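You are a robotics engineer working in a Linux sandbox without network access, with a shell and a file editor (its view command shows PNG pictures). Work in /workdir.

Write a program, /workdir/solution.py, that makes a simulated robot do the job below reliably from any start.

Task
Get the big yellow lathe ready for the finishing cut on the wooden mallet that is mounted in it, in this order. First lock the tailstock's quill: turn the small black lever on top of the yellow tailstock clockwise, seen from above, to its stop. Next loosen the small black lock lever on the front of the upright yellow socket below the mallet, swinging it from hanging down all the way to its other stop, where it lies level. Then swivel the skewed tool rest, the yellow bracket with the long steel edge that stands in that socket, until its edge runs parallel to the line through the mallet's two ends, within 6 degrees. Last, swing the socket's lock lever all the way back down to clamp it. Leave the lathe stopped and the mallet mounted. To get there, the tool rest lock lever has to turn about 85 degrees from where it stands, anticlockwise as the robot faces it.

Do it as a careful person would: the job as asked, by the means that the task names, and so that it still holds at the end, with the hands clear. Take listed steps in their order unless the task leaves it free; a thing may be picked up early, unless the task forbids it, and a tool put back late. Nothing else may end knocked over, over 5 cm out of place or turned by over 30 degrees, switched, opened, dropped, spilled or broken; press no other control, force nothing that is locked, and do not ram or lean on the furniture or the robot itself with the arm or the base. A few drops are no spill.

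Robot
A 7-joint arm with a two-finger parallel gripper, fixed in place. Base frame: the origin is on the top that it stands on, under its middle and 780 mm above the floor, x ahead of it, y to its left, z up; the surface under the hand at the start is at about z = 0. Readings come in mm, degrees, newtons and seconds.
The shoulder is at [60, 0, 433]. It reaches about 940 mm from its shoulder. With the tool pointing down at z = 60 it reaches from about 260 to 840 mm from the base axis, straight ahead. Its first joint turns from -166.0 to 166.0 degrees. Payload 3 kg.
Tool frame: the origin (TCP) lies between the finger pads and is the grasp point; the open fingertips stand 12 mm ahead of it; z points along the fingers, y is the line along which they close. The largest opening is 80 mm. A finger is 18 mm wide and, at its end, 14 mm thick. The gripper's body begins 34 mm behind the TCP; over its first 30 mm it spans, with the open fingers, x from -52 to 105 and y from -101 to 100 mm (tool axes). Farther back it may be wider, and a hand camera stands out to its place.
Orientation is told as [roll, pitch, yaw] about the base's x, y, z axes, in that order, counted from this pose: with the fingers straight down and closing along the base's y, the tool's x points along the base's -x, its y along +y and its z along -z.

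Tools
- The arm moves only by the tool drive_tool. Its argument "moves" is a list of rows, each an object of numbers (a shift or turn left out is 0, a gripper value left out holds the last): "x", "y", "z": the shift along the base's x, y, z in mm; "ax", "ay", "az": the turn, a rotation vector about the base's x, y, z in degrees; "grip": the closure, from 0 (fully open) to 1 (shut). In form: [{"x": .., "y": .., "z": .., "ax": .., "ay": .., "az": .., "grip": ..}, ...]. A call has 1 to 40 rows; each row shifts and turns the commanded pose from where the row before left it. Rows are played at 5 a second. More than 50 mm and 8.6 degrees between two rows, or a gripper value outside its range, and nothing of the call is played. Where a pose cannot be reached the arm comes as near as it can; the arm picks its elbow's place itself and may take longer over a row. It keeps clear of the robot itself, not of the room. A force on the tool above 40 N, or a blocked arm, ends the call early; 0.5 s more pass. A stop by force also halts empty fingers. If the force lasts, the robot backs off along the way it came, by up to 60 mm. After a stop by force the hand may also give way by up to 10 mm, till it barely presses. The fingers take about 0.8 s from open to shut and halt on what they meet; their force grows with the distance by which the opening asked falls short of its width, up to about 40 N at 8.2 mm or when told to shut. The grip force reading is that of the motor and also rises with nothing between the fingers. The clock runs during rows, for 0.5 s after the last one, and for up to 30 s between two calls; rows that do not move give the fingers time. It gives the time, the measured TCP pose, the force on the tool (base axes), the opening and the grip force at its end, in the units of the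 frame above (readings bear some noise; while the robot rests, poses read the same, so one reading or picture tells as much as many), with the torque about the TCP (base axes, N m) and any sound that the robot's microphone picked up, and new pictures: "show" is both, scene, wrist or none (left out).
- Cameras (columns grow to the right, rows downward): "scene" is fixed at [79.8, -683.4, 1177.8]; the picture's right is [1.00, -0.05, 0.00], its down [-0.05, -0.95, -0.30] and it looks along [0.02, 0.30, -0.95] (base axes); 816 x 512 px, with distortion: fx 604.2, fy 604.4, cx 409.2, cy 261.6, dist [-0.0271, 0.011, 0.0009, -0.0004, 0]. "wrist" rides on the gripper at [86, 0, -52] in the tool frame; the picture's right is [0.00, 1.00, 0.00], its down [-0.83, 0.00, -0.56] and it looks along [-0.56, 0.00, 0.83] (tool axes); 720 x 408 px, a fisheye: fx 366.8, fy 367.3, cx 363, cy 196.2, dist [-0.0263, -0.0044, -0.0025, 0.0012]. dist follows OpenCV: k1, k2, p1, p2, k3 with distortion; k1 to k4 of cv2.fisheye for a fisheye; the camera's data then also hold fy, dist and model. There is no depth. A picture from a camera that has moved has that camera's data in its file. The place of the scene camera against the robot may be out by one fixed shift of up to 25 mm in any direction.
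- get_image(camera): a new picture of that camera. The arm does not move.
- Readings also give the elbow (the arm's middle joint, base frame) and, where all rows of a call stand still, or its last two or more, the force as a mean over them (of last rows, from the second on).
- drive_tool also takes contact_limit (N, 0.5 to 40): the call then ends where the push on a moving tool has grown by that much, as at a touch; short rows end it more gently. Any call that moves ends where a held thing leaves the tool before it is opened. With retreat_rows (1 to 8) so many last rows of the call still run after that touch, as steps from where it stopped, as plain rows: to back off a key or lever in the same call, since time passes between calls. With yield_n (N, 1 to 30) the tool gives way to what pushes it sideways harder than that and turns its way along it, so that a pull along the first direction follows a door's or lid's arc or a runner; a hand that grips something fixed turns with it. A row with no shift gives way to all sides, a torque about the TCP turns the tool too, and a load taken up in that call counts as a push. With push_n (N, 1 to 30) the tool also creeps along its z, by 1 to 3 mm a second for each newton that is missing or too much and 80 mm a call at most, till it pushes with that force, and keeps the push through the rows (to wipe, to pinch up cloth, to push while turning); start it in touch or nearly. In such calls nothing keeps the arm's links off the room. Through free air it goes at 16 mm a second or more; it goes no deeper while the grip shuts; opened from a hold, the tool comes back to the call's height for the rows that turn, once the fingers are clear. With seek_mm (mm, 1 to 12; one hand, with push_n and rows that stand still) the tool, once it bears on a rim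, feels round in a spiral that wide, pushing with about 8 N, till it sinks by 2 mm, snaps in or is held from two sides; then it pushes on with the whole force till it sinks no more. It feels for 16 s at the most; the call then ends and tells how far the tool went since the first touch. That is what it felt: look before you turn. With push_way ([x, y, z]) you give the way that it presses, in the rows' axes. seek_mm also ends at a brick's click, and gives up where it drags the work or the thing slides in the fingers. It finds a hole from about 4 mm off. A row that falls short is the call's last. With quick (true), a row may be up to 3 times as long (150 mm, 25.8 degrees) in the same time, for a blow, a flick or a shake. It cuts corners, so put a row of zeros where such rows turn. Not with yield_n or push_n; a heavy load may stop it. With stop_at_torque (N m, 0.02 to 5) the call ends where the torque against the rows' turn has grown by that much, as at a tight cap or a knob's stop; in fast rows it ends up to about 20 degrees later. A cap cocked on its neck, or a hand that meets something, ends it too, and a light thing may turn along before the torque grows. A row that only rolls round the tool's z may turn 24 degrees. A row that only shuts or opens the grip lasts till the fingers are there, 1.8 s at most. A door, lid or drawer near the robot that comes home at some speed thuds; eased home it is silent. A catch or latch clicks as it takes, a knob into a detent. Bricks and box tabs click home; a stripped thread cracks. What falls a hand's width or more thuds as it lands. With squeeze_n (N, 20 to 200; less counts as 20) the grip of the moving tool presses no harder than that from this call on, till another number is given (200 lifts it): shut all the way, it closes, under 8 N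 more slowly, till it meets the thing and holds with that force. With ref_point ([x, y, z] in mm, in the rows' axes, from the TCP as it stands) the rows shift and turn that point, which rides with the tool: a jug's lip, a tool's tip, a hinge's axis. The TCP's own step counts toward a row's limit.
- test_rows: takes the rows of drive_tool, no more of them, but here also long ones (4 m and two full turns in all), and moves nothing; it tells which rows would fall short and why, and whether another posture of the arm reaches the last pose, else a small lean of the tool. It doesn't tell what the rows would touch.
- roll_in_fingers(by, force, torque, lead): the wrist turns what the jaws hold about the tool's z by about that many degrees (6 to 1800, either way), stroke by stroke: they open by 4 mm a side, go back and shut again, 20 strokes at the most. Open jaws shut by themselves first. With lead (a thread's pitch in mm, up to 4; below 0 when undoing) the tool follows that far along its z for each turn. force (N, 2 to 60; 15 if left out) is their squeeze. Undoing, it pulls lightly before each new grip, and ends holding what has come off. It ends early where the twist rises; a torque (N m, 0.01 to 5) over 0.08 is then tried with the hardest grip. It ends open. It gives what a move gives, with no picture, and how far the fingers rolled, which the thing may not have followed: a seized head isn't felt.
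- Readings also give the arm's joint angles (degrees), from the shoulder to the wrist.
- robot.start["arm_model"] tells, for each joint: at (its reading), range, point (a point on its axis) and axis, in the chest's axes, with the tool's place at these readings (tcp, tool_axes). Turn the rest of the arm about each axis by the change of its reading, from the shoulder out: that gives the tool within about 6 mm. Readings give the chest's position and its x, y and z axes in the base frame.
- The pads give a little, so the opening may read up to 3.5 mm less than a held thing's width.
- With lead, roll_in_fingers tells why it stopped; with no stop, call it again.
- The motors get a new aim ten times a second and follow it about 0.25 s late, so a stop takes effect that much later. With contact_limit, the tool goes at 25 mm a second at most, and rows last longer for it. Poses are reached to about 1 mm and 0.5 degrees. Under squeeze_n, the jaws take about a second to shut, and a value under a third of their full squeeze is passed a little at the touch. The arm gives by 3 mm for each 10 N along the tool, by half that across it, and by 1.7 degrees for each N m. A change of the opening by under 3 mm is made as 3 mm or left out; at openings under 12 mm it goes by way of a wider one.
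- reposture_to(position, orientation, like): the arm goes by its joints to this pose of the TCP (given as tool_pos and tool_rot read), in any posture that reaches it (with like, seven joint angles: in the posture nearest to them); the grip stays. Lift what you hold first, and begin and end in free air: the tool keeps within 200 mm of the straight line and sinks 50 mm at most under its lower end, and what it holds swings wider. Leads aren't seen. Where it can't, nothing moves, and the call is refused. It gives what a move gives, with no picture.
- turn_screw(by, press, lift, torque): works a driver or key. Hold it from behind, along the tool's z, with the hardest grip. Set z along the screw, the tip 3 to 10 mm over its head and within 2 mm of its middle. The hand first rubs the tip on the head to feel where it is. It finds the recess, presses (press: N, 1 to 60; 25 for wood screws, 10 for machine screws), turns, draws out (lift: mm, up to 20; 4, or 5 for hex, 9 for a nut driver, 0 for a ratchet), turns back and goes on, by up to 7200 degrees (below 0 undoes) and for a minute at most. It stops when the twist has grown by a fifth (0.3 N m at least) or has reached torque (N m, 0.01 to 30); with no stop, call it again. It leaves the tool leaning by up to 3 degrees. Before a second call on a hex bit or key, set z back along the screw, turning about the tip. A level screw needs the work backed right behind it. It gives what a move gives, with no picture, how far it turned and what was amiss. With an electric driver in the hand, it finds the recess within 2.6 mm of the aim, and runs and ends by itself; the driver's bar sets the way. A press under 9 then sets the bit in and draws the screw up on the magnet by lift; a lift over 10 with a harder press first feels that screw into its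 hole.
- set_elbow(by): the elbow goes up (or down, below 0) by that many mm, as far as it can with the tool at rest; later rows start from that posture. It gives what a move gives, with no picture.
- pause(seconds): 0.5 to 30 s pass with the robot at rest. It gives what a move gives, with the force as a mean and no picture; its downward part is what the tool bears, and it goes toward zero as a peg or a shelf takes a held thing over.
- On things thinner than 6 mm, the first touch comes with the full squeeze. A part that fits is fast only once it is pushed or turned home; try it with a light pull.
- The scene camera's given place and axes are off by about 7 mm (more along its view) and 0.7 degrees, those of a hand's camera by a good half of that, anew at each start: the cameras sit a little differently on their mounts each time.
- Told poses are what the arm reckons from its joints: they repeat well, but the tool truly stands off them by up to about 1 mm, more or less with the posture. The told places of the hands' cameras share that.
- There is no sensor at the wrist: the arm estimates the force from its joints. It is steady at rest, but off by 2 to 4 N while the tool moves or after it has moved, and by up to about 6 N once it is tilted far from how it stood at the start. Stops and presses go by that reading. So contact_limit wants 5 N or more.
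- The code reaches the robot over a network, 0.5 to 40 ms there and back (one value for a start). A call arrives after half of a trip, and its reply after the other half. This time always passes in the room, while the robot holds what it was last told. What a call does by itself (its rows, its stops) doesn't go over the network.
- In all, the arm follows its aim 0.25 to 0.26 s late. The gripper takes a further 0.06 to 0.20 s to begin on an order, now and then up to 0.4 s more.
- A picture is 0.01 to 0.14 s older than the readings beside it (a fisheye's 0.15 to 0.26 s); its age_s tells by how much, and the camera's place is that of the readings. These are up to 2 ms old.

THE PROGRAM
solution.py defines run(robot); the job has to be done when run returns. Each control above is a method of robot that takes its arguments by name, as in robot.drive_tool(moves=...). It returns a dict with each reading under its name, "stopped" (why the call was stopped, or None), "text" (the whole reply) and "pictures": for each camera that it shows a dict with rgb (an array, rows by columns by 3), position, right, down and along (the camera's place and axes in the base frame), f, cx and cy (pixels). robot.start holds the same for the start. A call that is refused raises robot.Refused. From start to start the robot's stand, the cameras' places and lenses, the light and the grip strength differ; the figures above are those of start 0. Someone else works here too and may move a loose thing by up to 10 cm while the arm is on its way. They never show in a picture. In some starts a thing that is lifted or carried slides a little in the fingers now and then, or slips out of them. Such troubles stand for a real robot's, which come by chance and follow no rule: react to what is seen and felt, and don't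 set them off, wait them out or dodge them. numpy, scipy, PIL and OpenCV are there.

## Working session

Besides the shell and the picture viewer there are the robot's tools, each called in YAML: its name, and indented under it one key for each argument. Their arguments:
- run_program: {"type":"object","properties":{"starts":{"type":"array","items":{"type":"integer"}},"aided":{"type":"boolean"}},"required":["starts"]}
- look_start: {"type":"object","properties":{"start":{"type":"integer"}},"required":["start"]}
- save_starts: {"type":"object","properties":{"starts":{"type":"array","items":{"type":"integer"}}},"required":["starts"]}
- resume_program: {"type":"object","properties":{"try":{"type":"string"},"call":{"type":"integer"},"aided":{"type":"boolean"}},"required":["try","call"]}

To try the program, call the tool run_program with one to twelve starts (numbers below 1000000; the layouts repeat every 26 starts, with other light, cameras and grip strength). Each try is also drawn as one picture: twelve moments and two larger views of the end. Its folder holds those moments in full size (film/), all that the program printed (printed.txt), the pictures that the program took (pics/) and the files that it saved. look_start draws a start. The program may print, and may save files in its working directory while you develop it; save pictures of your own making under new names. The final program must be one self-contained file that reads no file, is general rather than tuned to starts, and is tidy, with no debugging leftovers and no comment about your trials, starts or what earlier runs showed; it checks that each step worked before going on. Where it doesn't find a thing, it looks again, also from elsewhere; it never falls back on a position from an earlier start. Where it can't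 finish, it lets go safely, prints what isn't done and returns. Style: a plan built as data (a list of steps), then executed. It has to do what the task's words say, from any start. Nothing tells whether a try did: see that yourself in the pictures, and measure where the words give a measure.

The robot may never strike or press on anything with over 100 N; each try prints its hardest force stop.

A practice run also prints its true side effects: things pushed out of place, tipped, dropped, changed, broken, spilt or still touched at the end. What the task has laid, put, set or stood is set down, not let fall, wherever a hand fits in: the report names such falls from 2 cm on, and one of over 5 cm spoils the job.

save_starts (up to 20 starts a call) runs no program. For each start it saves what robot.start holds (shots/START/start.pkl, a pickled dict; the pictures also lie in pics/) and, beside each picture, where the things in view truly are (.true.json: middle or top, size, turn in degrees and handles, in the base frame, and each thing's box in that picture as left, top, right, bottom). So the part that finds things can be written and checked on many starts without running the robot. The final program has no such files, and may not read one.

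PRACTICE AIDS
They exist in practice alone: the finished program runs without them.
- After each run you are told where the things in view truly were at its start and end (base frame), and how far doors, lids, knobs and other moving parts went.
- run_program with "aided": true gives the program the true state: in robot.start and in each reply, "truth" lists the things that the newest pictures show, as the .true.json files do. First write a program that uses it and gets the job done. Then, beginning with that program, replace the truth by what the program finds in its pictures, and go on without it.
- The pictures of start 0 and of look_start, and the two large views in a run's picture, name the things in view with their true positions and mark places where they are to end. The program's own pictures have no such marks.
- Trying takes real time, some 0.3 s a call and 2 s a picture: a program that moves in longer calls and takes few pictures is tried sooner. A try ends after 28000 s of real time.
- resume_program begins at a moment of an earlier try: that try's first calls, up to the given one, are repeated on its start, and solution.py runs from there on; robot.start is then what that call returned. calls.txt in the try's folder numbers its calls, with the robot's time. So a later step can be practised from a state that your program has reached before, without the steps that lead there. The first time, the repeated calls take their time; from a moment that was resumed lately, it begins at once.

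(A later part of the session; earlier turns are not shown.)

run_program:
  starts: [127,117,200,201,202,203,210,215,318,426,531,648]
  aided: false

```text
start 127: the program ran to its end; ended at 121 s after 105 calls; force stops 0; side effects: none; picture: runs/026_start127/film.png
truly, at the start (base frame, mm): quill lock lever middle [519.0, -320.0, 410.0], turned to 80.0 degrees (shut 0.0, open 90.0); tool rest lock lever middle [334.0, -48.0, 201.0], turned to 0.0 degrees (shut 0.0, open 90.0); tool rest middle [403.0, -41.0, 318.0], turned to 19.7 degrees (shut -25.0, open 25.0); hexagon bar middle [445.0, 281.0, 476.0], turned -87.0 degrees; wire brush middle [484.0, 307.0, 480.0], turned -61.0 degrees; small spanner middle [537.0, 300.0, 470.0], turned -75.0 degrees; direction knob middle [368.0, 292.0, 407.0], turned to -30.0 degrees (shut -30.0, open 30.0); mallet blank middle [504.0, -26.0, 349.0], turned 88.0 degrees; headstock mat middle [493.0, 333.0, 467.0], turned -90.0 degrees; indexing bar middle [420.0, 350.0, 475.0], turned -90.0 degrees; centre drift middle [496.0, 399.0, 474.0], turned -65.0 degrees; stop button middle [384.0, 282.0, 305.0], slid to -0.0 (shut 0.0, open 4.0); spindle lock knob middle [368.0, 393.0, 370.0], turned to 0.0 degrees (shut 0.0, open 90.0); start button middle [384.0, 335.0, 305.0], slid to -0.0 (shut 0.0, open 4.0); blow gun middle [733.0, 186.0, 394.0], turned -90.0 degrees; live centre middle [500.0, -209.0, 350.0], turned to -0.0 degrees (shut 0.0, open 360.0)
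truly, at the end (base frame, mm): quill lock lever middle [528.0, -333.0, 410.0], turned to 0.0 degrees (shut 0.0, open 90.0); tool rest lock lever middle [333.0, -48.0, 201.0], turned to -0.0 degrees (shut 0.0, open 90.0); tool rest middle [405.0, -45.0, 317.0], turned to -2.6 degrees (shut -25.0, open 25.0); live centre middle [500.0, -209.0, 350.0], turned to -0.1 degrees (shut 0.0, open 360.0); mallet blank middle [500.0, -26.0, 350.0], turned 10.0 degrees; tailstock quill middle [500.0, -294.0, 350.0], slid to -0.2 (shut -40.0, open 40.0); tailstock door middle [450.0, -345.0, 292.0], turned to -0.0 degrees (shut 0.0, open 100.0); hexagon bar middle [445.0, 281.0, 476.0], turned -87.0 degrees; wire brush middle [484.0, 307.0, 480.0], turned -61.0 degrees; small spanner middle [537.0, 300.0, 470.0], turned -75.0 degrees; direction knob middle [368.0, 292.0, 407.0], turned to -30.0 degrees (shut -30.0, open 30.0); tool rest banjo middle [464.0, -51.0, 131.0], slid to 1.2 (shut -30.0, open 70.0); blow gun middle [733.0, 186.0, 394.0], turned -90.0 degrees; headstock mat middle [493.0, 333.0, 467.0], turned -90.0 degrees
truly, parts that move: quill lock lever turns from 0 (shut) to 90 (open) degrees: 80 at the start, -0 to 80 on the way, 0 at the end; tool rest lock lever turns from 0 (shut) to 90 (open) degrees: 0 at the start, 0 to 90 on the way, -0 at the end; tool rest turns from -25 (shut) to 25 (open) degrees: 19.7 at the start, -2.6 to 19.7 on the way, -2.6 at the end; direction knob turns from -30 (shut) to 30 (open) degrees: -30 at the start, -30 to -30 on the way, -30 at the end; stop button slides from 0 (shut) to 4 (open) mm: -0 at the start, -0 to -0 on the way, -0 at the end; spindle lock knob turns from 0 (shut) to 90 (open) degrees: 0 at the start, 0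 to 0 on the way, 0 at the end; start button slides from 0 (shut) to 4 (open) mm: -0 at the start, -0 to -0 on the way, -0 at the end; live centre turns from 0 (shut) to 360 (open) degrees: -0 at the start, -0.1 to -0 on the way, -0.1 at the end
Done: quill locked, tool rest clamped 1.2 degrees off the mallet's axis.

start 117: the program ran to its end; ended at 124 s after 107 calls; force stops 0; side effects: none; picture: runs/026_start117/film.png
truly, at the start (base frame, mm): quill lock lever middle [420.0, 519.0, 410.0], turned to 80.0 degrees (shut 0.0, open 90.0); tool rest lock lever middle [148.0, 334.0, 201.0], turned to 0.0 degrees (shut 0.0, open 90.0); tool rest middle [141.0, 403.0, 318.0], turned to 19.7 degrees (shut -25.0, open 25.0); tailstock door middle [445.0, 450.0, 292.0], turned to -0.0 degrees (shut 0.0, open 100.0); tailstock quill middle [394.0, 500.0, 350.0], slid to -0.2 (shut -40.0, open 40.0)
truly, at the end (base frame, mm): quill lock lever middle [433.0, 528.0, 410.0], turned to 0.0 degrees (shut 0.0, open 90.0); tool rest lock lever middle [148.0, 333.0, 201.0], turned to -0.0 degrees (shut 0.0, open 90.0); tool rest middle [145.0, 405.0, 317.0], turned to -1.9 degrees (shut -25.0, open 25.0); live centre middle [309.0, 500.0, 350.0], turned to -0.1 degrees (shut 0.0, open 360.0); mallet blank middle [126.0, 500.0, 350.0], turned 100.0 degrees; tailstock quill middle [394.0, 500.0, 350.0], slid to -0.2 (shut -40.0, open 40.0); tailstock door middle [445.0, 450.0, 292.0], turned to -0.0 degrees (shut 0.0, open 100.0); hexagon bar middle [-181.0, 445.0, 476.0], turned 3.0 degrees; wire brush middle [-207.0, 484.0, 480.0], turned 29.0 degrees; small spanner middle [-200.0, 537.0, 470.0], turned 15.0 degrees; direction knob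 middle [-192.0, 368.0, 407.0], turned to -30.0 degrees (shut -30.0, open 30.0); tool rest banjo middle [151.0, 464.0, 131.0], slid to 1.1 (shut -30.0, open 70.0); headstock mat middle [-233.0, 493.0, 467.0], turned 0.0 degrees
truly, parts that move: quill lock lever turns from 0 (shut) to 90 (open) degrees: 80 at the start, -0 to 80 on the way, 0 at the end; tool rest lock lever turns from 0 (shut) to 90 (open) degrees: 0 at the start, 0 to 90 on the way, -0 at the end; tool rest turns from -25 (shut) to 25 (open) degrees: 19.7 at the start, -1.9 to 19.7 on the way, -1.9 at the end; tailstock door turns from 0 (shut) to 100 (open) degrees: -0 at the start, -0 to -0 on the way, -0 at the end; tailstock quill slides from -40 (shut) to 40 (open) mm: -0.2 at the start, -0.2 to -0.2 on the way, -0.2 at the end; live centre turns from 0 (shut) to 360 (open) degrees: 0 at the start, -0.1 to 0 on the way, -0.1 at the end; tool rest post slides from -24 (shut) to 25 (open) mm: 0 at the start, -1.6 to 0.2 on the way, -1.6 at the end; tool rest banjo slides from -30 (shut) to 70 (open) mm: 0.7 at the start, 0.7 to 1.1 on the way, 1.1 at the end
Done: quill locked, tool rest clamped 1.8 degrees off the mallet's axis.

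start 200: the program ran to its end; ended at 122 s after 106 calls; force stops 0; side effects: none; picture: runs/026_start200/film.png
truly, at the start (base frame, mm): quill lock lever middle [141.0, -664.0, 410.0], turned to 80.0 degrees (shut 0.0, open 90.0); tool rest lock lever middle [202.0, -340.0, 201.0], turned to 0.0 degrees (shut 0.0, open 90.0); tool rest middle [256.0, -385.0, 318.0], turned to 19.7 degrees (shut -25.0, open 25.0); hexagon bar middle [513.0, -187.0, 476.0], turned -132.0 degrees; mallet blank middle [338.0, -446.0, 349.0], turned 42.0 degrees; wire brush middle [560.0, -196.0, 480.0], turned -106.0 degrees; direction knob middle [467.0, -124.0, 407.0], turned to -30.0 degrees (shut -30.0, open 30.0); small spanner middle [592.0, -238.0, 470.0], turned -120.0 degrees; indexing bar middle [545.0, -120.0, 475.0], turned -135.0 degrees; headstock mat middle [584.0, -183.0, 467.0], turned -135.0 degrees; live centre middle [206.0, -572.0, 350.0], turned to 0.0 degrees (shut 0.0, open 360.0); stop button middle [471.0, -143.0, 305.0], slid to -0.0 (shut 0.0, open 4.0); centre drift middle [633.0, -139.0, 474.0], turned -110.0 degrees; spindle lock knob middle [538.0, -53.0, 370.0], turned to 0.0 degrees (shut 0.0, open 90.0); start button middle [508.0, -105.0, 305.0], slid to -0.0 (shut 0.0, open 4.0); blow gun middle [650.0, -458.0, 394.0], turned -135.0 degrees
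truly, at the end (base frame, mm): quill lock lever middle [138.0, -680.0, 410.0], turned to 0.0 degrees (shut 0.0, open 90.0); tool rest lock lever middle [202.0, -340.0, 201.0], turned to -0.0 degrees (shut 0.0, open 90.0); tool rest middle [254.0, -389.0, 317.0], turned to -1.8 degrees (shut -25.0, open 25.0); live centre middle [206.0, -572.0, 350.0], turned to -0.2 degrees (shut 0.0, open 360.0); mallet blank middle [335.0, -443.0, 350.0], turned -31.0 degrees; tailstock quill middle [146.0, -632.0, 350.0], slid to -0.2 (shut -40.0, open 40.0); tailstock door middle [74.0, -633.0, 292.0], turned to -0.0 degrees (shut 0.0, open 100.0); hexagon bar middle [513.0, -187.0, 476.0], turned -132.0 degrees; wire brush middle [560.0, -196.0, 480.0], turned -106.0 degrees; small spanner middle [592.0, -238.0, 470.0], turned -120.0 degrees; direction knob middle [467.0, -124.0, 407.0], turned to -30.0 degrees (shut -30.0, open 30.0); tool rest banjo middle [292.0, -435.0, 131.0], slid to 1.1 (shut -30.0, open 70.0); headstock mat middle [584.0, -183.0, 467.0], turned -135.0 degrees
truly, parts that move: quill lock lever turns from 0 (shut) to 90 (open) degrees: 80 at the start, -0 to 80 on the way, 0 at the end; tool rest lock lever turns from 0 (shut) to 90 (open) degrees: 0 at the start, 0 to 90 on the way, -0 at the end; tool rest turns from -25 (shut) to 25 (open) degrees: 19.7 at the start, -1.8 to 19.7 on the way, -1.8 at the end; direction knob turns from -30 (shut) to 30 (open) degrees: -30 at the start, -30 to -30 on the way, -30 at the end; live centre turns from 0 (shut) to 360 (open) degrees: 0 at the start, -0.2 to 0 on the way, -0.2 at the end; stop button slides from 0 (shut) to 4 (open) mm: -0 at the start, -0 to -0 on the way, -0 at the end; spindle lock knob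 turns from 0 (shut) to 90 (open) degrees: 0 at the start, 0 to 0 on the way, 0 at the end; start button slides from 0 (shut) to 4 (open) mm: -0 at the start, -0 to -0 on the way, -0 at the end
Done: quill locked, tool rest clamped 1.8 degrees off the mallet's axis.

start 201: the program ran to its end; ended at 125 s after 105 calls; force stops 0; side effects: none; picture: runs/026_start201/film.png
truly, at the start (base frame, mm): quill lock lever middle [141.0, -664.0, 410.0], turned to 80.0 degrees (shut 0.0, open 90.0); tool rest lock lever middle [202.0, -340.0, 201.0], turned to 0.0 degrees (shut 0.0, open 90.0); tool rest middle [256.0, -385.0, 318.0], turned to 19.7 degrees (shut -25.0, open 25.0); mallet blank middle [338.0, -446.0, 349.0], turned 42.0 degrees; hexagon bar middle [513.0, -187.0, 476.0], turned -132.0 degrees; wire brush middle [560.0, -196.0, 480.0], turned -106.0 degrees; small spanner middle [592.0, -238.0, 470.0], turned -120.0 degrees; live centre middle [206.0, -572.0, 350.0], turned to -0.0 degrees (shut 0.0, open 360.0); headstock mat middle [584.0, -183.0, 467.0], turned -135.0 degrees; direction knob middle [467.0, -124.0, 407.0], turned to -30.0 degrees (shut -30.0, open 30.0); blow gun middle [650.0, -458.0, 394.0], turned -135.0 degrees; indexing bar middle [545.0, -120.0, 475.0], turned -135.0 degrees; tool rest post middle [244.0, -382.0, 213.0], slid to 0.0 (shut -24.0, open 25.0); stop button middle [471.0, -143.0, 305.0], slid to -0.0 (shut 0.0, open 4.0); tailstock quill middle [146.0, -632.0, 350.0], slid to -0.2 (shut -40.0, open 40.0); start button middle [508.0, -105.0, 305.0], slid to -0.0 (shut 0.0, open 4.0)
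truly, at the end (base frame, mm): quill lock lever middle [138.0, -680.0, 410.0], turned to 0.0 degrees (shut 0.0, open 90.0); tool rest lock lever middle [202.0, -340.0, 201.0], turned to -0.0 degrees (shut 0.0, open 90.0); tool rest middle [254.0, -389.0, 317.0], turned to -2.4 degrees (shut -25.0, open 25.0); live centre middle [206.0, -572.0, 350.0], turned to -0.1 degrees (shut 0.0, open 360.0); mallet blank middle [335.0, -443.0, 350.0], turned -34.0 degrees; tailstock quill middle [146.0, -632.0, 350.0], slid to -0.2 (shut -40.0, open 40.0); tool rest post middle [243.0, -381.0, 212.0], slid to -1.5 (shut -24.0, open 25.0); tailstock door middle [74.0, -633.0, 292.0], turned to -0.0 degrees (shut 0.0, open 100.0); hexagon bar middle [513.0, -187.0, 476.0], turned -132.0 degrees; wire brush middle [560.0, -196.0, 480.0], turned -106.0 degrees; small spanner middle [592.0, -238.0, 470.0], turned -120.0 degrees; direction knob middle [467.0, -124.0, 407.0], turned to -30.0 degrees (shut -30.0, open 30.0); tool rest banjo middle [292.0, -435.0, 131.0], slid to 1.1 (shut -30.0, open 70.0); headstock mat middle [584.0, -183.0, 467.0], turned -135.0 degrees
truly, parts that move: quill lock lever turns from 0 (shut) to 90 (open) degrees: 80 at the start, -0 to 80 on the way, 0 at the end; tool rest lock lever turns from 0 (shut) to 90 (open) degrees: 0 at the start, 0 to 90 on the way, -0 at the end; tool rest turns from -25 (shut) to 25 (open) degrees: 19.7 at the start, -2.4 to 19.7 on the way, -2.4 at the end; live centre turns from 0 (shut) to 360 (open) degrees: -0 at the start, -0.1 to -0 on the way, -0.1 at the end; direction knob turns from -30 (shut) to 30 (open) degrees: -30 at the start, -30 to -30 on the way, -30 at the end; tool rest post slides from -24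 (shut) to 25 (open) mm: 0 at the start, -1.5 to 0.2 on the way, -1.5 at the end; stop button slides from 0 (shut) to 4 (open) mm: -0 at the start, -0 to -0 on the way, -0 at the end; tailstock quill slides from -40 (shut) to 40 (open) mm: -0.2 at the start, -0.2 to -0.2 on the way, -0.2 at the end
Done: quill locked, tool rest clamped 1.4 degrees off the mallet's axis.

start 202: the program ran to its end; ended at 124 s after 108 calls; force stops 0; side effects: none; picture: runs/026_start202/film.png
truly, at the start (base frame, mm): quill lock lever middle [141.0, -664.0, 410.0], turned to 80.0 degrees (shut 0.0, open 90.0); tool rest lock lever middle [202.0, -340.0, 201.0], turned to 0.0 degrees (shut 0.0, open 90.0); tool rest middle [256.0, -385.0, 318.0], turned to 19.7 degrees (shut -25.0, open 25.0); mallet blank middle [338.0, -446.0, 349.0], turned 42.0 degrees; hexagon bar middle [513.0, -187.0, 476.0], turned -132.0 degrees; wire brush middle [560.0, -196.0, 480.0], turned -106.0 degrees; direction knob middle [467.0, -124.0, 407.0], turned to -30.0 degrees (shut -30.0, open 30.0); small spanner middle [592.0, -238.0, 470.0], turned -120.0 degrees; headstock mat middle [584.0, -183.0, 467.0], turned -135.0 degrees; live centre middle [206.0, -572.0, 350.0], turned to 0.0 degrees (shut 0.0, open 360.0); stop button middle [471.0, -143.0, 305.0], slid to -0.0 (shut 0.0, open 4.0); tool rest post middle [244.0, -382.0, 213.0], slid to 0.0 (shut -24.0, open 25.0); centre drift middle [633.0, -139.0, 474.0], turned -110.0 degrees; start button middle [508.0, -105.0, 305.0], slid to -0.0 (shut 0.0, open 4.0); spindle lock knob middle [538.0, -53.0, 370.0], turned to 0.0 degrees (shut 0.0, open 90.0); blow gun middle [650.0, -457.0, 394.0], turned -135.0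 degrees
truly, at the end (base frame, mm): quill lock lever middle [138.0, -680.0, 410.0], turned to 0.0 degrees (shut 0.0, open 90.0); tool rest lock lever middle [202.0, -340.0, 201.0], turned to -0.0 degrees (shut 0.0, open 90.0); tool rest middle [254.0, -389.0, 317.0], turned to -3.3 degrees (shut -25.0, open 25.0); live centre middle [206.0, -572.0, 350.0], turned to -0.2 degrees (shut 0.0, open 360.0); mallet blank middle [335.0, -443.0, 350.0], turned -34.0 degrees; tailstock quill middle [146.0, -632.0, 350.0], slid to -0.2 (shut -40.0, open 40.0); tool rest post middle [244.0, -381.0, 211.0], slid to -1.6 (shut -24.0, open 25.0); tailstock door middle [74.0, -633.0, 292.0], turned to -0.0 degrees (shut 0.0, open 100.0); hexagon bar middle [513.0, -187.0, 476.0], turned -132.0 degrees; wire brush middle [560.0, -196.0, 480.0], turned -106.0 degrees; small spanner middle [592.0, -238.0, 470.0], turned -120.0 degrees; direction knob middle [467.0, -124.0, 407.0], turned to -30.0 degrees (shut -30.0, open 30.0); tool rest banjo middle [292.0, -435.0, 131.0], slid to 1.1 (shut -30.0, open 70.0); blow gun middle [650.0, -457.0, 394.0], turned -135.0 degrees; headstock mat middle [584.0, -183.0, 467.0], turned -135.0 degrees
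truly, parts that move: quill lock lever turns from 0 (shut) to 90 (open) degrees: 80 at the start, -0 to 80 on the way, 0 at the end; tool rest lock lever turns from 0 (shut) to 90 (open) degrees: 0 at the start, 0 to 90 on the way, -0 at the end; tool rest turns from -25 (shut) to 25 (open) degrees: 19.7 at the start, -3.3 to 19.7 on the way, -3.3 at the end; direction knob turns from -30 (shut) to 30 (open) degrees: -30 at the start, -30 to -30 on the way, -30 at the end; live centre turns from 0 (shut) to 360 (open) degrees: 0 at the start, -0.2 to 0 on the way, -0.2 at the end; stop button slides from 0 (shut) to 4 (open) mm: -0 at the start, -0 to -0 on the way, -0 at the end; tool rest post slides from -24 (shut) to 25 (open) mm: 0 at the start, -1.6 to 0.2 on the way, -1.6 at the end; start button slides from 0 (shut) to 4 (open) mm: -0 at the start, -0 to -0 on the way, -0 at the end
Done: quill locked, tool rest clamped 0.3 degrees off the mallet's axis.

start 203: the program ran to its end; ended at 121 s after 105 calls; force stops 0; side effects: none; picture: runs/026_start203/film.png
truly, at the start (base frame, mm): quill lock lever middle [141.0, -664.0, 410.0], turned to 80.0 degrees (shut 0.0, open 90.0); tool rest lock lever middle [202.0, -340.0, 201.0], turned to 0.0 degrees (shut 0.0, open 90.0); tool rest middle [256.0, -385.0, 318.0], turned to 19.7 degrees (shut -25.0, open 25.0); live centre middle [206.0, -572.0, 350.0], turned to 0.0 degrees (shut 0.0, open 360.0); tailstock quill middle [146.0, -632.0, 350.0], slid to -0.2 (shut -40.0, open 40.0); mallet blank middle [338.0, -446.0, 349.0], turned 41.0 degrees; tailstock door middle [74.0, -633.0, 292.0], turned to -0.0 degrees (shut 0.0, open 100.0)
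truly, at the end (base frame, mm): quill lock lever middle [138.0, -680.0, 410.0], turned to 0.0 degrees (shut 0.0, open 90.0); tool rest lock lever middle [202.0, -340.0, 201.0], turned to -0.0 degrees (shut 0.0, open 90.0); tool rest middle [254.0, -389.0, 317.0], turned to -3.0 degrees (shut -25.0, open 25.0); live centre middle [206.0, -572.0, 350.0], turned to -0.1 degrees (shut 0.0, open 360.0); mallet blank middle [335.0, -443.0, 350.0], turned -31.0 degrees; tailstock quill middle [146.0, -632.0, 350.0], slid to -0.2 (shut -40.0, open 40.0); tailstock door middle [74.0, -633.0, 292.0], turned to -0.0 degrees (shut 0.0, open 100.0); hexagon bar middle [513.0, -187.0, 476.0], turned -132.0 degrees; wire brush middle [560.0, -196.0, 480.0], turned -106.0 degrees; small spanner middle [592.0, -238.0, 470.0], turned -120.0 degrees; direction knob middle [467.0, -124.0, 407.0], turned to -30.0 degrees (shut -30.0, open 30.0); tool rest banjo middle [292.0, -435.0, 131.0], slid to 1.1 (shut -30.0, open 70.0); headstock mat middle [584.0, -183.0, 467.0], turned -135.0 degrees
truly, parts that move: quill lock lever turns from 0 (shut) to 90 (open) degrees: 80 at the start, -0 to 80 on the way, 0 at the end; tool rest lock lever turns from 0 (shut) to 90 (open) degrees: 0 at the start, 0 to 90 on the way, -0 at the end; tool rest turns from -25 (shut) to 25 (open) degrees: 19.7 at the start, -3 to 19.7 on the way, -3 at the end; live centre turns from 0 (shut) to 360 (open) degrees: 0 at the start, -0.1 to 0 on the way, -0.1 at the end; tailstock quill slides from -40 (shut) to 40 (open) mm: -0.2 at the start, -0.2 to -0.2 on the way, -0.2 at the end; tailstock door turns from 0 (shut) to 100 (open) degrees: -0 at the start, -0 to -0 on the way, -0 at the end; direction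 knob turns from -30 (shut) to 30 (open) degrees: -30 at the start, -30 to -30 on the way, -30 at the end; tool rest banjo slides from -30 (shut) to 70 (open) mm: 0.7 at the start, 0.7 to 1.1 on the way, 1.1 at the end
Done: quill locked, tool rest clamped 0.6 degrees off the mallet's axis.

start 210: the program ran to its end; ended at 122 s after 107 calls; force stops 0; side effects: none; picture: runs/026_start210/film.png
truly, at the start (base frame, mm): quill lock lever middle [141.0, -664.0, 410.0], turned to 80.0 degrees (shut 0.0, open 90.0); tool rest lock lever middle [202.0, -340.0, 201.0], turned to 0.0 degrees (shut 0.0, open 90.0); tool rest middle [256.0, -385.0, 318.0], turned to 19.7 degrees (shut -25.0, open 25.0); tailstock quill middle [146.0, -632.0, 350.0], slid to -0.2 (shut -40.0, open 40.0); tailstock door middle [74.0, -633.0, 292.0], turned to -0.0 degrees (shut 0.0, open 100.0); live centre middle [206.0, -572.0, 350.0], turned to 0.0 degrees (shut 0.0, open 360.0); tailstock hand wheel middle [2.0, -780.0, 348.0], turned to -14.1 degrees (shut -3600.0, open 3600.0)
truly, at the end (base frame, mm): quill lock lever middle [138.0, -680.0, 410.0], turned to 0.0 degrees (shut 0.0, open 90.0); tool rest lock lever middle [202.0, -340.0, 201.0], turned to -0.0 degrees (shut 0.0, open 90.0); tool rest middle [254.0, -389.0, 317.0], turned to -2.1 degrees (shut -25.0, open 25.0); live centre middle [206.0, -572.0, 350.0], turned to -0.1 degrees (shut 0.0, open 360.0); mallet blank middle [335.0, -443.0, 350.0], turned -36.0 degrees; tailstock quill middle [146.0, -632.0, 350.0], slid to -0.2 (shut -40.0, open 40.0); tailstock door middle [74.0, -633.0, 292.0], turned to -0.0 degrees (shut 0.0, open 100.0); hexagon bar middle [513.0, -187.0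, 476.0], turned -132.0 degrees; wire brush middle [560.0, -196.0, 480.0], turned -106.0 degrees; small spanner middle [592.0, -238.0, 470.0], turned -120.0 degrees; direction knob middle [467.0, -124.0, 407.0], turned to -30.0 degrees (shut -30.0, open 30.0); tool rest banjo middle [292.0, -435.0, 131.0], slid to 1.1 (shut -30.0, open 70.0); blow gun middle [650.0, -457.0, 394.0], turned -135.0 degrees; headstock mat middle [584.0, -183.0, 467.0], turned -135.0 degrees
truly, parts that move: quill lock lever turns from 0 (shut) to 90 (open) degrees: 80 at the start, -0 to 80 on the way, 0 at the end; tool rest lock lever turns from 0 (shut) to 90 (open) degrees: 0 at the start, 0 to 90 on the way, -0 at the end; tool rest turns from -25 (shut) to 25 (open) degrees: 19.7 at the start, -2.1 to 19.7 on the way, -2.1 at the end; tailstock quill slides from -40 (shut) to 40 (open) mm: -0.2 at the start, -0.2 to -0.2 on the way, -0.2 at the end; tailstock door turns from 0 (shut) to 100 (open) degrees: -0 at the start, -0 to -0 on the way, -0 at the end; live centre turns from 0 (shut) to 360 (open) degrees: 0 at the start, -0.1 to 0 on the way, -0.1 at the end; tailstock hand wheel turns from -3600 (shut) to 3600 (open) degrees: -14.1 at the start, -14.1 to -14.1 on the way, -14.1 at the end; tool rest post slides from -24 (shut) to 25 (open) mm: 0 at the start, -1.8 to 0.2 on the way, -1.8 at the end
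Done: quill locked, tool rest clamped 1.7 degrees off the mallet's axis.

start 215: the program ran to its end; ended at 121 s after 105 calls; force stops 0; side effects: none; picture: runs/026_start215/film.png
truly, at the start (base frame, mm): quill lock lever middle [105.0, -699.0, 410.0], turned to 80.0 degrees (shut 0.0, open 90.0); tool rest lock lever middle [167.0, -376.0, 201.0], turned to 0.0 degrees (shut 0.0, open 90.0); tool rest middle [221.0, -420.0, 318.0], turned to 19.7 degrees (shut -25.0, open 25.0); wire brush middle [524.0, -231.0, 480.0], turned -106.0 degrees; hexagon bar middle [478.0, -222.0, 476.0], turned -132.0 degrees; small spanner middle [557.0, -273.0, 470.0], turned -120.0 degrees; headstock mat middle [549.0, -219.0, 467.0], turned -135.0 degrees; indexing bar middle [509.0, -156.0, 475.0], turned -135.0 degrees; centre drift middle [597.0, -175.0, 474.0], turned -110.0 degrees; direction knob middle [431.0, -160.0, 407.0], turned to -30.0 degrees (shut -30.0, open 30.0); spindle lock knob middle [503.0, -88.0, 370.0], turned to 0.0 degrees (shut 0.0, open 90.0); blow gun middle [615.0, -493.0, 394.0], turned -135.0 degrees; mallet blank middle [303.0, -481.0, 349.0], turned 42.0 degrees; stop button middle [436.0, -178.0, 305.0], slid to -0.0 (shut 0.0, open 4.0); lathe spindle middle [628.0, -150.0, 350.0], turned to 0.0 degrees (shut 0.0, open 360.0); start button middle [473.0, -141.0, 305.0], slid to -0.0 (shut 0.0, open 4.0)
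truly, at the end (base frame, mm): quill lock lever middle [103.0, -715.0, 410.0], turned to 0.0 degrees (shut 0.0, open 90.0); tool rest lock lever middle [167.0, -375.0, 201.0], turned to -0.0 degrees (shut 0.0, open 90.0); tool rest middle [219.0, -424.0, 317.0], turned to -3.0 degrees (shut -25.0, open 25.0); live centre middle [170.0, -607.0, 350.0], turned to -0.3 degrees (shut 0.0, open 360.0); mallet blank middle [300.0, -478.0, 350.0], turned -33.0 degrees; tailstock quill middle [110.0, -668.0, 350.0], slid to -0.2 (shut -40.0, open 40.0); tailstock door middle [39.0, -668.0, 292.0], turned to -0.0 degrees (shut 0.0, open 100.0); hexagon bar middle [478.0, -222.0, 476.0], turned -132.0 degrees; wire brush middle [524.0, -231.0, 480.0], turned -106.0 degrees; small spanner middle [557.0, -273.0, 470.0], turned -120.0 degrees; direction knob middle [431.0, -160.0, 407.0], turned to -30.0 degrees (shut -30.0, open 30.0); tool rest banjo middle [257.0, -471.0, 131.0], slid to 1.1 (shut -30.0, open 70.0); blow gun middle [615.0, -493.0, 394.0], turned -135.0 degrees; headstock mat middle [549.0, -219.0, 467.0], turned -135.0 degrees
truly, parts that move: quill lock lever turns from 0 (shut) to 90 (open) degrees: 80 at the start, -0 to 80 on the way, 0 at the end; tool rest lock lever turns from 0 (shut) to 90 (open) degrees: 0 at the start, 0 to 90 on the way, -0 at the end; tool rest turns from -25 (shut) to 25 (open) degrees: 19.7 at the start, -3 to 19.7 on the way, -3 at the end; direction knob turns from -30 (shut) to 30 (open) degrees: -30 at the start, -30 to -30 on the way, -30 at the end; spindle lock knob turns from 0 (shut) to 90 (open) degrees: 0 at the start, 0 to 0 on the way, 0 at the end; stop button slides from 0 (shut) to 4 (open) mm: -0 at the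 start, -0 to -0 on the way, -0 at the end; lathe spindle turns from 0 (shut) to 360 (open) degrees: 0 at the start, 0 to 0 on the way, 0 at the end; start button slides from 0 (shut) to 4 (open) mm: -0 at the start, -0 to -0 on the way, -0 at the end
Done: quill locked, tool rest clamped 0.6 degrees off the mallet's axis.

start 318: the program ran to its end; ended at 122 s after 107 calls; force stops 0; side effects: none; picture: runs/026_start318/film.png
truly, at the start (base frame, mm): quill lock lever middle [70.0, -664.0, 410.0], turned to 80.0 degrees (shut 0.0, open 90.0); tool rest lock lever middle [132.0, -340.0, 201.0], turned to 0.0 degrees (shut 0.0, open 90.0); tool rest middle [186.0, -385.0, 318.0], turned to 19.7 degrees (shut -25.0, open 25.0); mallet blank middle [268.0, -446.0, 349.0], turned 41.0 degrees; live centre middle [135.0, -572.0, 350.0], turned to 0.0 degrees (shut 0.0, open 360.0); tailstock quill middle [75.0, -632.0, 350.0], slid to -0.2 (shut -40.0, open 40.0); hexagon bar middle [443.0, -187.0, 476.0], turned -132.0 degrees; tailstock door middle [4.0, -633.0, 292.0], turned to -0.0 degrees (shut 0.0, open 100.0); wire brush middle [489.0, -196.0, 480.0], turned -106.0 degrees
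truly, at the end (base frame, mm): quill lock lever middle [67.0, -680.0, 410.0], turned to 0.0 degrees (shut 0.0, open 90.0); tool rest lock lever middle [131.0, -340.0, 201.0], turned to -0.0 degrees (shut 0.0, open 90.0); tool rest middle [183.0, -389.0, 317.0], turned to -2.6 degrees (shut -25.0, open 25.0); live centre middle [135.0, -572.0, 350.0], turned to -0.1 degrees (shut 0.0, open 360.0); mallet blank middle [265.0, -443.0, 350.0], turned -34.0 degrees; tailstock quill middle [75.0, -632.0, 350.0], slid to -0.2 (shut -40.0, open 40.0); tailstock door middle [3.0, -633.0, 292.0], turned to -0.0 degrees (shut 0.0, open 100.0); hexagon bar middle [443.0, -187.0, 476.0], turned -132.0 degrees; wire brush middle [489.0, -196.0, 480.0], turned -106.0 degrees; small spanner middle [521.0, -238.0, 470.0], turned -120.0 degrees; direction knob middle [396.0, -124.0, 407.0], turned to -30.0 degrees (shut -30.0, open 30.0); tool rest banjo middle [221.0, -435.0, 131.0], slid to 1.1 (shut -30.0, open 70.0); blow gun middle [579.0, -457.0, 394.0], turned -135.0 degrees; headstock mat middle [514.0, -183.0, 467.0], turned -135.0 degrees
truly, parts that move: quill lock lever turns from 0 (shut) to 90 (open) degrees: 80 at the start, -0 to 80 on the way, 0 at the end; tool rest lock lever turns from 0 (shut) to 90 (open) degrees: 0 at the start, 0 to 90 on the way, -0 at the end; tool rest turns from -25 (shut) to 25 (open) degrees: 19.7 at the start, -2.6 to 19.7 on the way, -2.6 at the end; live centre turns from 0 (shut) to 360 (open) degrees: 0 at the start, -0.1 to 0 on the way, -0.1 at the end; tailstock quill slides from -40 (shut) to 40 (open) mm: -0.2 at the start, -0.2 to -0.2 on the way, -0.2 at the end; tailstock door turns from 0 (shut) to 100 (open) degrees: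 -0 at the start, -0 to -0 on the way, -0 at the end; tool rest banjo slides from -30 (shut) to 70 (open) mm: 0.7 at the start, 0.7 to 1.1 on the way, 1.1 at the end; direction knob turns from -30 (shut) to 30 (open) degrees: -30 at the start, -30 to -30 on the way, -30 at the end
Done: quill locked, tool rest clamped 1.1 degrees off the mallet's axis.

start 426: the program ran to its end; ended at 134 s after 120 calls; force stops 0; side effects: none; picture: runs/026_start426/film.png
truly, at the start (base frame, mm): quill lock lever middle [105.0, -699.0, 410.0], turned to 80.0 degrees (shut 0.0, open 90.0); tool rest lock lever middle [167.0, -376.0, 201.0], turned to 0.0 degrees (shut 0.0, open 90.0); tool rest middle [221.0, -420.0, 318.0], turned to 19.7 degrees (shut -25.0, open 25.0); hexagon bar middle [478.0, -222.0, 476.0], turned -132.0 degrees; wire brush middle [524.0, -231.0, 480.0], turned -106.0 degrees; direction knob middle [431.0, -160.0, 407.0], turned to -30.0 degrees (shut -30.0, open 30.0); mallet blank middle [303.0, -481.0, 349.0], turned 42.0 degrees; small spanner middle [557.0, -273.0, 470.0], turned -120.0 degrees; indexing bar middle [509.0, -156.0, 475.0], turned -135.0 degrees; headstock mat middle [549.0, -219.0, 467.0], turned -135.0 degrees; stop button middle [436.0, -178.0, 305.0], slid to -0.0 (shut 0.0, open 4.0); centre drift middle [597.0, -175.0, 474.0], turned -110.0 degrees; spindle lock knob middle [503.0, -88.0, 370.0], turned to 0.0 degrees (shut 0.0, open 90.0); start button middle [473.0, -141.0, 305.0], slid to -0.0 (shut 0.0, open 4.0); live centre middle [171.0, -607.0, 350.0], turned to 0.0 degrees (shut 0.0, open 360.0); tool rest post middle [208.0, -417.0, 213.0], slid to 0.0 (shut -24.0, open 25.0)
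truly, at the end (base frame, mm): quill lock lever middle [103.0, -715.0, 410.0], turned to 0.0 degrees (shut 0.0, open 90.0); tool rest lock lever middle [167.0, -375.0, 201.0], turned to -0.0 degrees (shut 0.0, open 90.0); tool rest middle [218.0, -424.0, 317.0], turned to -3.6 degrees (shut -25.0, open 25.0); live centre middle [170.0, -607.0, 350.0], turned to -0.2 degrees (shut 0.0, open 360.0); mallet blank middle [300.0, -478.0, 350.0], turned -37.0 degrees; tailstock quill middle [110.0, -668.0, 350.0], slid to -0.2 (shut -40.0, open 40.0); tool rest post middle [208.0, -417.0, 211.0], slid to -1.6 (shut -24.0, open 25.0); tailstock door middle [39.0, -668.0, 292.0], turned to -0.0 degrees (shut 0.0, open 100.0); hexagon bar middle [478.0, -222.0, 476.0], turned -132.0 degrees; wire brush middle [524.0, -231.0, 480.0], turned -106.0 degrees; small spanner middle [557.0, -273.0, 470.0], turned -120.0 degrees; direction knob middle [431.0, -160.0, 407.0], turned to -30.0 degrees (shut -30.0, open 30.0); tool rest banjo middle [257.0, -471.0, 131.0], slid to 1.2 (shut -30.0, open 70.0); headstock mat middle [549.0, -219.0, 467.0], turned -135.0 degrees
truly, parts that move: quill lock lever turns from 0 (shut) to 90 (open) degrees: 80 at the start, -0 to 80 on the way, 0 at the end; tool rest lock lever turns from 0 (shut) to 90 (open) degrees: 0 at the start, 0 to 90 on the way, -0 at the end; tool rest turns from -25 (shut) to 25 (open) degrees: 19.7 at the start, -3.6 to 19.7 on the way, -3.6 at the end; direction knob turns from -30 (shut) to 30 (open) degrees: -30 at the start, -30 to -30 on the way, -30 at the end; stop button slides from 0 (shut) to 4 (open) mm: -0 at the start, -0 to -0 on the way, -0 at the end; spindle lock knob turns from 0 (shut) to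 90 (open) degrees: 0 at the start, 0 to 0 on the way, 0 at the end; start button slides from 0 (shut) to 4 (open) mm: -0 at the start, -0 to -0 on the way, -0 at the end; live centre turns from 0 (shut) to 360 (open) degrees: 0 at the start, -0.2 to 0 on the way, -0.2 at the end
lock the quill: the quill lever is blocked
Done: quill locked, tool rest clamped 0.0 degrees off the mallet's axis.

start 531: the program ran to its end; ended at 124 s after 107 calls; force stops 0; side effects: none; picture: runs/026_start531/film.png
truly, at the start (base frame, mm): quill lock lever middle [141.0, -664.0, 410.0], turned to 80.0 degrees (shut 0.0, open 90.0); tool rest lock lever middle [202.0, -340.0, 201.0], turned to 0.0 degrees (shut 0.0, open 90.0); tool rest middle [256.0, -385.0, 318.0], turned to 19.7 degrees (shut -25.0, open 25.0)
truly, at the end (base frame, mm): quill lock lever middle [138.0, -680.0, 410.0], turned to 0.0 degrees (shut 0.0, open 90.0); tool rest lock lever middle [202.0, -340.0, 201.0], turned to -0.0 degrees (shut 0.0, open 90.0); tool rest middle [254.0, -389.0, 317.0], turned to -3.4 degrees (shut -25.0, open 25.0); live centre middle [206.0, -572.0, 350.0], turned to -0.2 degrees (shut 0.0, open 360.0); mallet blank middle [335.0, -443.0, 350.0], turned -34.0 degrees; tailstock quill middle [145.0, -632.0, 350.0], slid to -0.2 (shut -40.0, open 40.0); tailstock door middle [74.0, -633.0, 292.0], turned to -0.0 degrees (shut 0.0, open 100.0); hexagon bar middle [513.0, -187.0, 476.0], turned -132.0 degrees; wire brush middle [560.0, -196.0, 480.0], turned -106.0 degrees; small spanner middle [592.0, -238.0, 470.0], turned -120.0 degrees; direction knob middle [467.0, -124.0, 407.0], turned to -30.0 degrees (shut -30.0, open 30.0); tool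 rest banjo middle [292.0, -435.0, 131.0], slid to 1.1 (shut -30.0, open 70.0); blow gun middle [650.0, -458.0, 394.0], turned -135.0 degrees; headstock mat middle [584.0, -183.0, 467.0], turned -135.0 degrees
truly, parts that move: quill lock lever turns from 0 (shut) to 90 (open) degrees: 80 at the start, -0 to 80 on the way, 0 at the end; tool rest lock lever turns from 0 (shut) to 90 (open) degrees: 0 at the start, 0 to 90 on the way, -0 at the end; tool rest turns from -25 (shut) to 25 (open) degrees: 19.7 at the start, -3.4 to 19.7 on the way, -3.4 at the end; live centre turns from 0 (shut) to 360 (open) degrees: 0 at the start, -0.2 to 0 on the way, -0.2 at the end; tailstock quill slides from -40 (shut) to 40 (open) mm: -0.2 at the start, -0.2 to -0.2 on the way, -0.2 at the end; tool rest post slides from -24 (shut) to 25 (open) mm: 0 at the start, -1.7 to 0.2 on the way, -1.7 at the end; tailstock door turns from 0 (shut) to 100 (open) degrees: -0 at the start, -0 to -0 on the way, -0 at the end; tool rest banjo slides from -30 (shut) to 70 (open) mm: 0.7 at the start, 0.7 to 1.1 on the way, 1.1 at the end
Done: quill locked, tool rest clamped 0.4 degrees off the mallet's axis.

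start 648: the program ran to its end; ended at 121 s after 106 calls; force stops 0; side effects: none; picture: runs/026_start648/film.png
truly, at the start (base frame, mm): quill lock lever middle [141.0, -664.0, 410.0], turned to 80.0 degrees (shut 0.0, open 90.0); tool rest lock lever middle [202.0, -340.0, 201.0], turned to 0.0 degrees (shut 0.0, open 90.0); tool rest middle [256.0, -385.0, 318.0], turned to 19.7 degrees (shut -25.0, open 25.0); tailstock hand wheel middle [2.0, -780.0, 348.0], turned to -14.1 degrees (shut -3600.0, open 3600.0); tailstock door middle [74.0, -633.0, 292.0], turned to -0.0 degrees (shut 0.0, open 100.0); tailstock quill middle [146.0, -632.0, 350.0], slid to -0.2 (shut -40.0, open 40.0)
truly, at the end (base frame, mm): quill lock lever middle [138.0, -680.0, 410.0], turned to 0.0 degrees (shut 0.0, open 90.0); tool rest lock lever middle [202.0, -340.0, 201.0], turned to -0.0 degrees (shut 0.0, open 90.0); tool rest middle [254.0, -389.0, 317.0], turned to -2.4 degrees (shut -25.0, open 25.0); live centre middle [206.0, -572.0, 350.0], turned to -0.1 degrees (shut 0.0, open 360.0); mallet blank middle [335.0, -443.0, 350.0], turned -34.0 degrees; tailstock quill middle [146.0, -632.0, 350.0], slid to -0.2 (shut -40.0, open 40.0); tailstock door middle [74.0, -633.0, 292.0], turned to -0.0 degrees (shut 0.0, open 100.0); hexagon bar middle [513.0, -187.0, 476.0], turned -132.0 degrees; wire brush middle [560.0, -196.0, 480.0], turned -106.0 degrees; small spanner middle [592.0, -238.0, 470.0], turned -120.0 degrees; direction knob middle [467.0, -124.0, 407.0], turned to -30.0 degrees (shut -30.0, open 30.0); tool rest banjo middle [292.0, -435.0, 131.0], slid to 1.1 (shut -30.0, open 70.0); headstock mat middle [584.0, -183.0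, 467.0], turned -135.0 degrees
truly, parts that move: quill lock lever turns from 0 (shut) to 90 (open) degrees: 80 at the start, -0 to 80 on the way, 0 at the end; tool rest lock lever turns from 0 (shut) to 90 (open) degrees: 0 at the start, 0 to 90 on the way, -0 at the end; tool rest turns from -25 (shut) to 25 (open) degrees: 19.7 at the start, -2.4 to 19.7 on the way, -2.4 at the end; tailstock hand wheel turns from -3600 (shut) to 3600 (open) degrees: -14.1 at the start, -14.1 to -14.1 on the way, -14.1 at the end; tailstock door turns from 0 (shut) to 100 (open) degrees: -0 at the start, -0 to -0 on the way, -0 at the end; tailstock quill slides from -40 (shut) to 40 (open) mm: -0.2 at the start, -0.2 to -0.2 on the way, -0.2 at the end; live centre turns from 0 (shut) to 360 (open) degrees: 0 at the start, -0.1 to 0 on the way, -0.1 at the end; tool rest post slides from -24 (shut) to 25 (open) mm: 0 at the start, -1.5 to 0.2 on the way, -1.5 at the end
Done: quill locked, tool rest clamped 1.2 degrees off the mallet's axis.
```

```bash
cd /workdir && ls runs/026_start426 runs/026_start426/pics runs/026_start426/film && cat runs/026_start426/printed.txt && cut -c1-220 runs/026_start426/calls.txt | sed -n 1,50p; ls runs | head -60
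```

```text
runs/026_start426:
calls.txt
film
film.png
pics
printed.txt
solution.py

runs/026_start426/film:
00_0s.png
01_17s.png
02_28s.png
03_40s.png
04_51s.png
05_65s.png
06_70s.png
07_80s.png
08_92s.png
09_106s.png
10_121s.png
11_134s.png

runs/026_start426/pics:
000_scene.json
000_scene.png
000_wrist.json
000_wrist.png
005_wrist.json
005_wrist.png
010_wrist.json
010_wrist.png
015_wrist.json
015_wrist.png
033_wrist.json
033_wrist.png
049_wrist.json
049_wrist.png
054_wrist.json
054_wrist.png
059_wrist.json
059_wrist.png
070_wrist.json
070_wrist.png
075_wrist.json
075_wrist.png
092_wrist.json
092_wrist.png
097_wrist.json
097_wrist.png
109_wrist.json
109_wrist.png
113_wrist.json
113_wrist.png
118_wrist.json
118_wrist.png
136_wrist.json
136_wrist.png
140_wrist.json
140_wrist.png
lock the quill: the quill lever is blocked
Done: quill locked, tool rest clamped 0.0 degrees off the mallet's axis.
1 9.3 s test_rows
2 11.2 s drive_tool
3 12.2 s pause
4 12.2 s get_image
5 16.6 s test_rows
6 18.6 s drive_tool
7 19.6 s pause
8 19.6 s get_image
9 21.6 s test_rows
10 22.3 s drive_tool
11 23.3 s pause
12 23.3 s get_image
13 23.4 s test_rows
14 24.8 s drive_tool
15 24.9 s test_rows
16 27.8 s drive_tool
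17 31.4 s drive_tool
18 32.1 s drive_tool
19 32.8 s drive_tool
20 33.5 s drive_tool
21 34.2 s drive_tool
22 35.3 s drive_tool
23 36.9 s drive_tool
24 36.9 s test_rows
25 39.6 s drive_tool
26 40.6 s pause
27 40.6 s get_image
28 40.7 s test_rows
29 43.2 s drive_tool
30 43.2 s test_rows
31 46.1 s drive_tool
32 47.1 s drive_tool
33 47.8 s drive_tool
34 48.5 s drive_tool
35 49.2 s drive_tool
36 49.9 s drive_tool
37 51.5 s drive_tool
38 51.5 s test_rows
39 54.2 s drive_tool
40 55.2 s pause
41 55.2 s get_image
42 55.4 s test_rows
43 58.9 s drive_tool
44 59.9 s pause
45 59.9 s get_image
46 63.1 s test_rows
47 63.8 s drive_tool
48 64.8 s pause
49 64.8 s get_image
50 65.1 s test_rows
003_start1
004_start1
005_start23
006_start23
008_start0
008_start1
008_start13
008_start2
008_start23
009_start13
010_start13
011_start13
012_start13
013_start13
014_start13
015_start13
016_start1
016_start13
016_start23
017_start13
018_start26
018_start27
018_start28
018_start39
018_start49
019_start49
020_start52
020_start53
020_start65
020_start75
021_start65
022_start65
023_start13
023_start17
023_start23
024_start0
024_start1
024_start13
024_start23
025_start101
025_start104
025_start111
025_start115
025_start121
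025_start125
025_start142
025_start91
026_start117
026_start127
026_start200
026_start201
026_start202
026_start203
026_start210
026_start215
026_start318
026_start426
026_start531
026_start648
```

View /workdir/runs/026_start426/film.png

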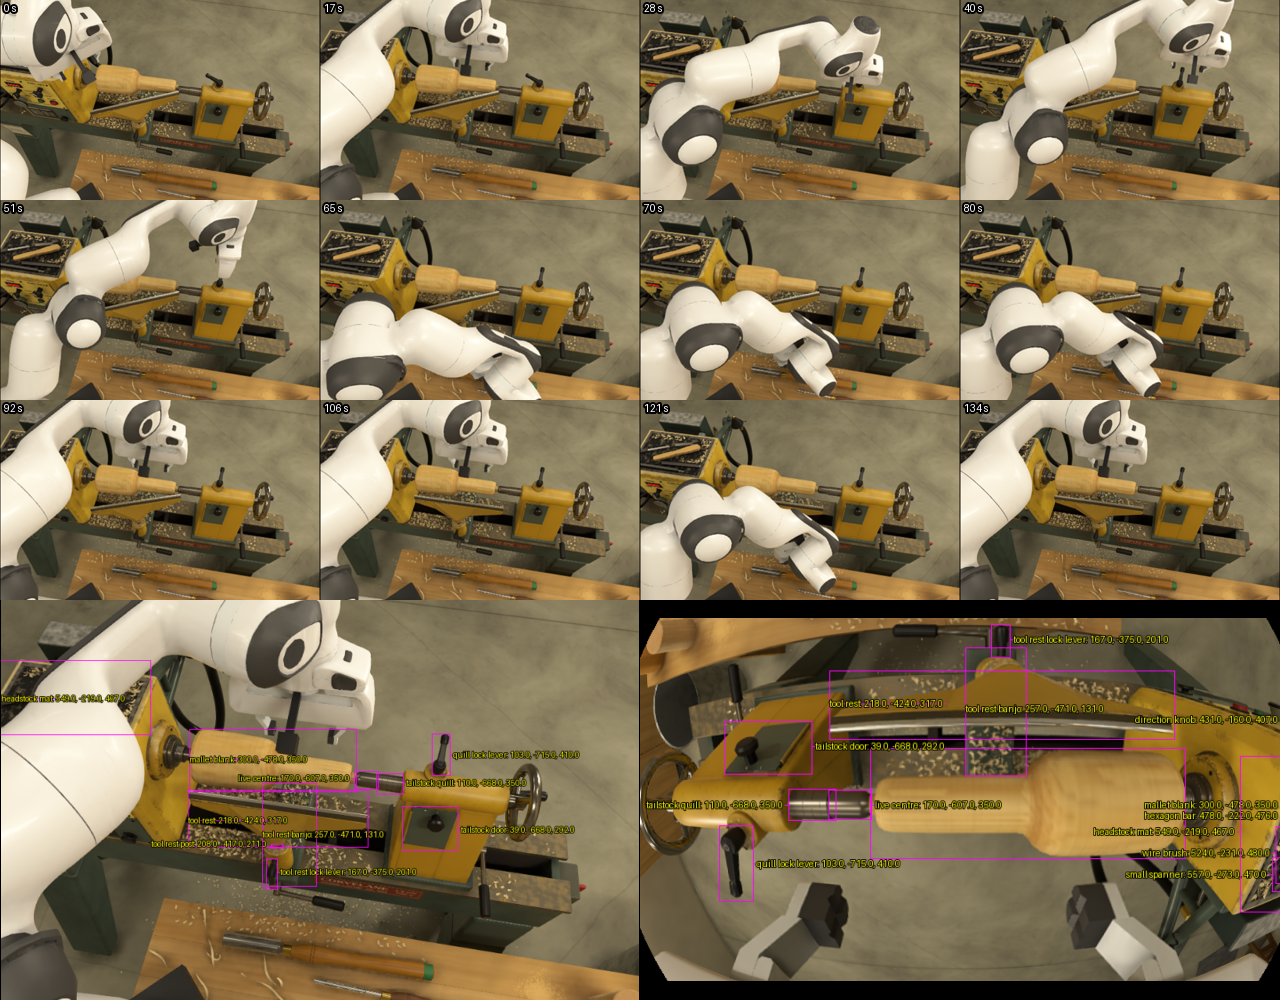

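```bash
cd /workdir && cat devhook.py && cat > idle.py <<'EOF'
def run(robot):
    def show(r, tag):
        for t in r.get("truth", []):
            if "mallet" in str(t.get("name", t))[:40] or "mallet" in str(t)[:60]:
                print(tag, t)
    show(robot.start, "start")
    for s in (0.5, 0.5, 1, 2, 5, 20):
        robot.pause(seconds=s)
        r = robot.get_image(camera="wrist")
        show(r, "t=%.1f" % r["time"])
EOF
cp idle.py solution.py
```

```text
# ---- practice only
import pickle as _pk
_n=[0]; _fit=Model.fit; _pic=Hand.picture; _move=Hand.move
def _log(*a):
    with open('log.txt','a') as f: print(*a,file=f)
def _fit2(s,views,frame,span,step,reach=4.0):
    least=s.least_score; s.least_score=-1
    f,a=_fit(s,views,frame,span,step,reach); s.least_score=least
    sc=s.scores(views,f,np.zeros((1,3)),a,1.5)[0]
    _log('FIT',s.name,len(views),*np.round(f.origin,1),round(np.degrees(np.arctan2(f.axes[1,0],f.axes[0,0])),2),round(a,2),round(sc,2))
    if sc<least: raise Trouble(f"the {s.name} is not seen clearly")
    return f,a
def _pic2(s,camera='wrist'):
    p=_pic(s,camera); _pk.dump(dict(pic=p,tool_pos=s.reading['tool_pos'],tool_rot=s.reading['tool_rot']),open(f'v{_n[0]:02d}.pkl','wb')); _log('PIC',_n[0]); _n[0]+=1; return p
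def _move2(s,poses,grip,**k):
    ok=_move(s,poses,grip,**k); r=s.reading
    _log('MOVE',r['time'],np.round(s.pose.origin,1).tolist(),'lag',round(np.linalg.norm(s.pose.origin-poses[-1].origin),1),'F',round(np.linalg.norm(s.force),1),np.round(r['joint angles']).astype(int).tolist(),k,(r['stopped'] or '')[:40]); return ok
Model.fit=_fit2; Hand.picture=_pic2; Hand.move=_move2
```

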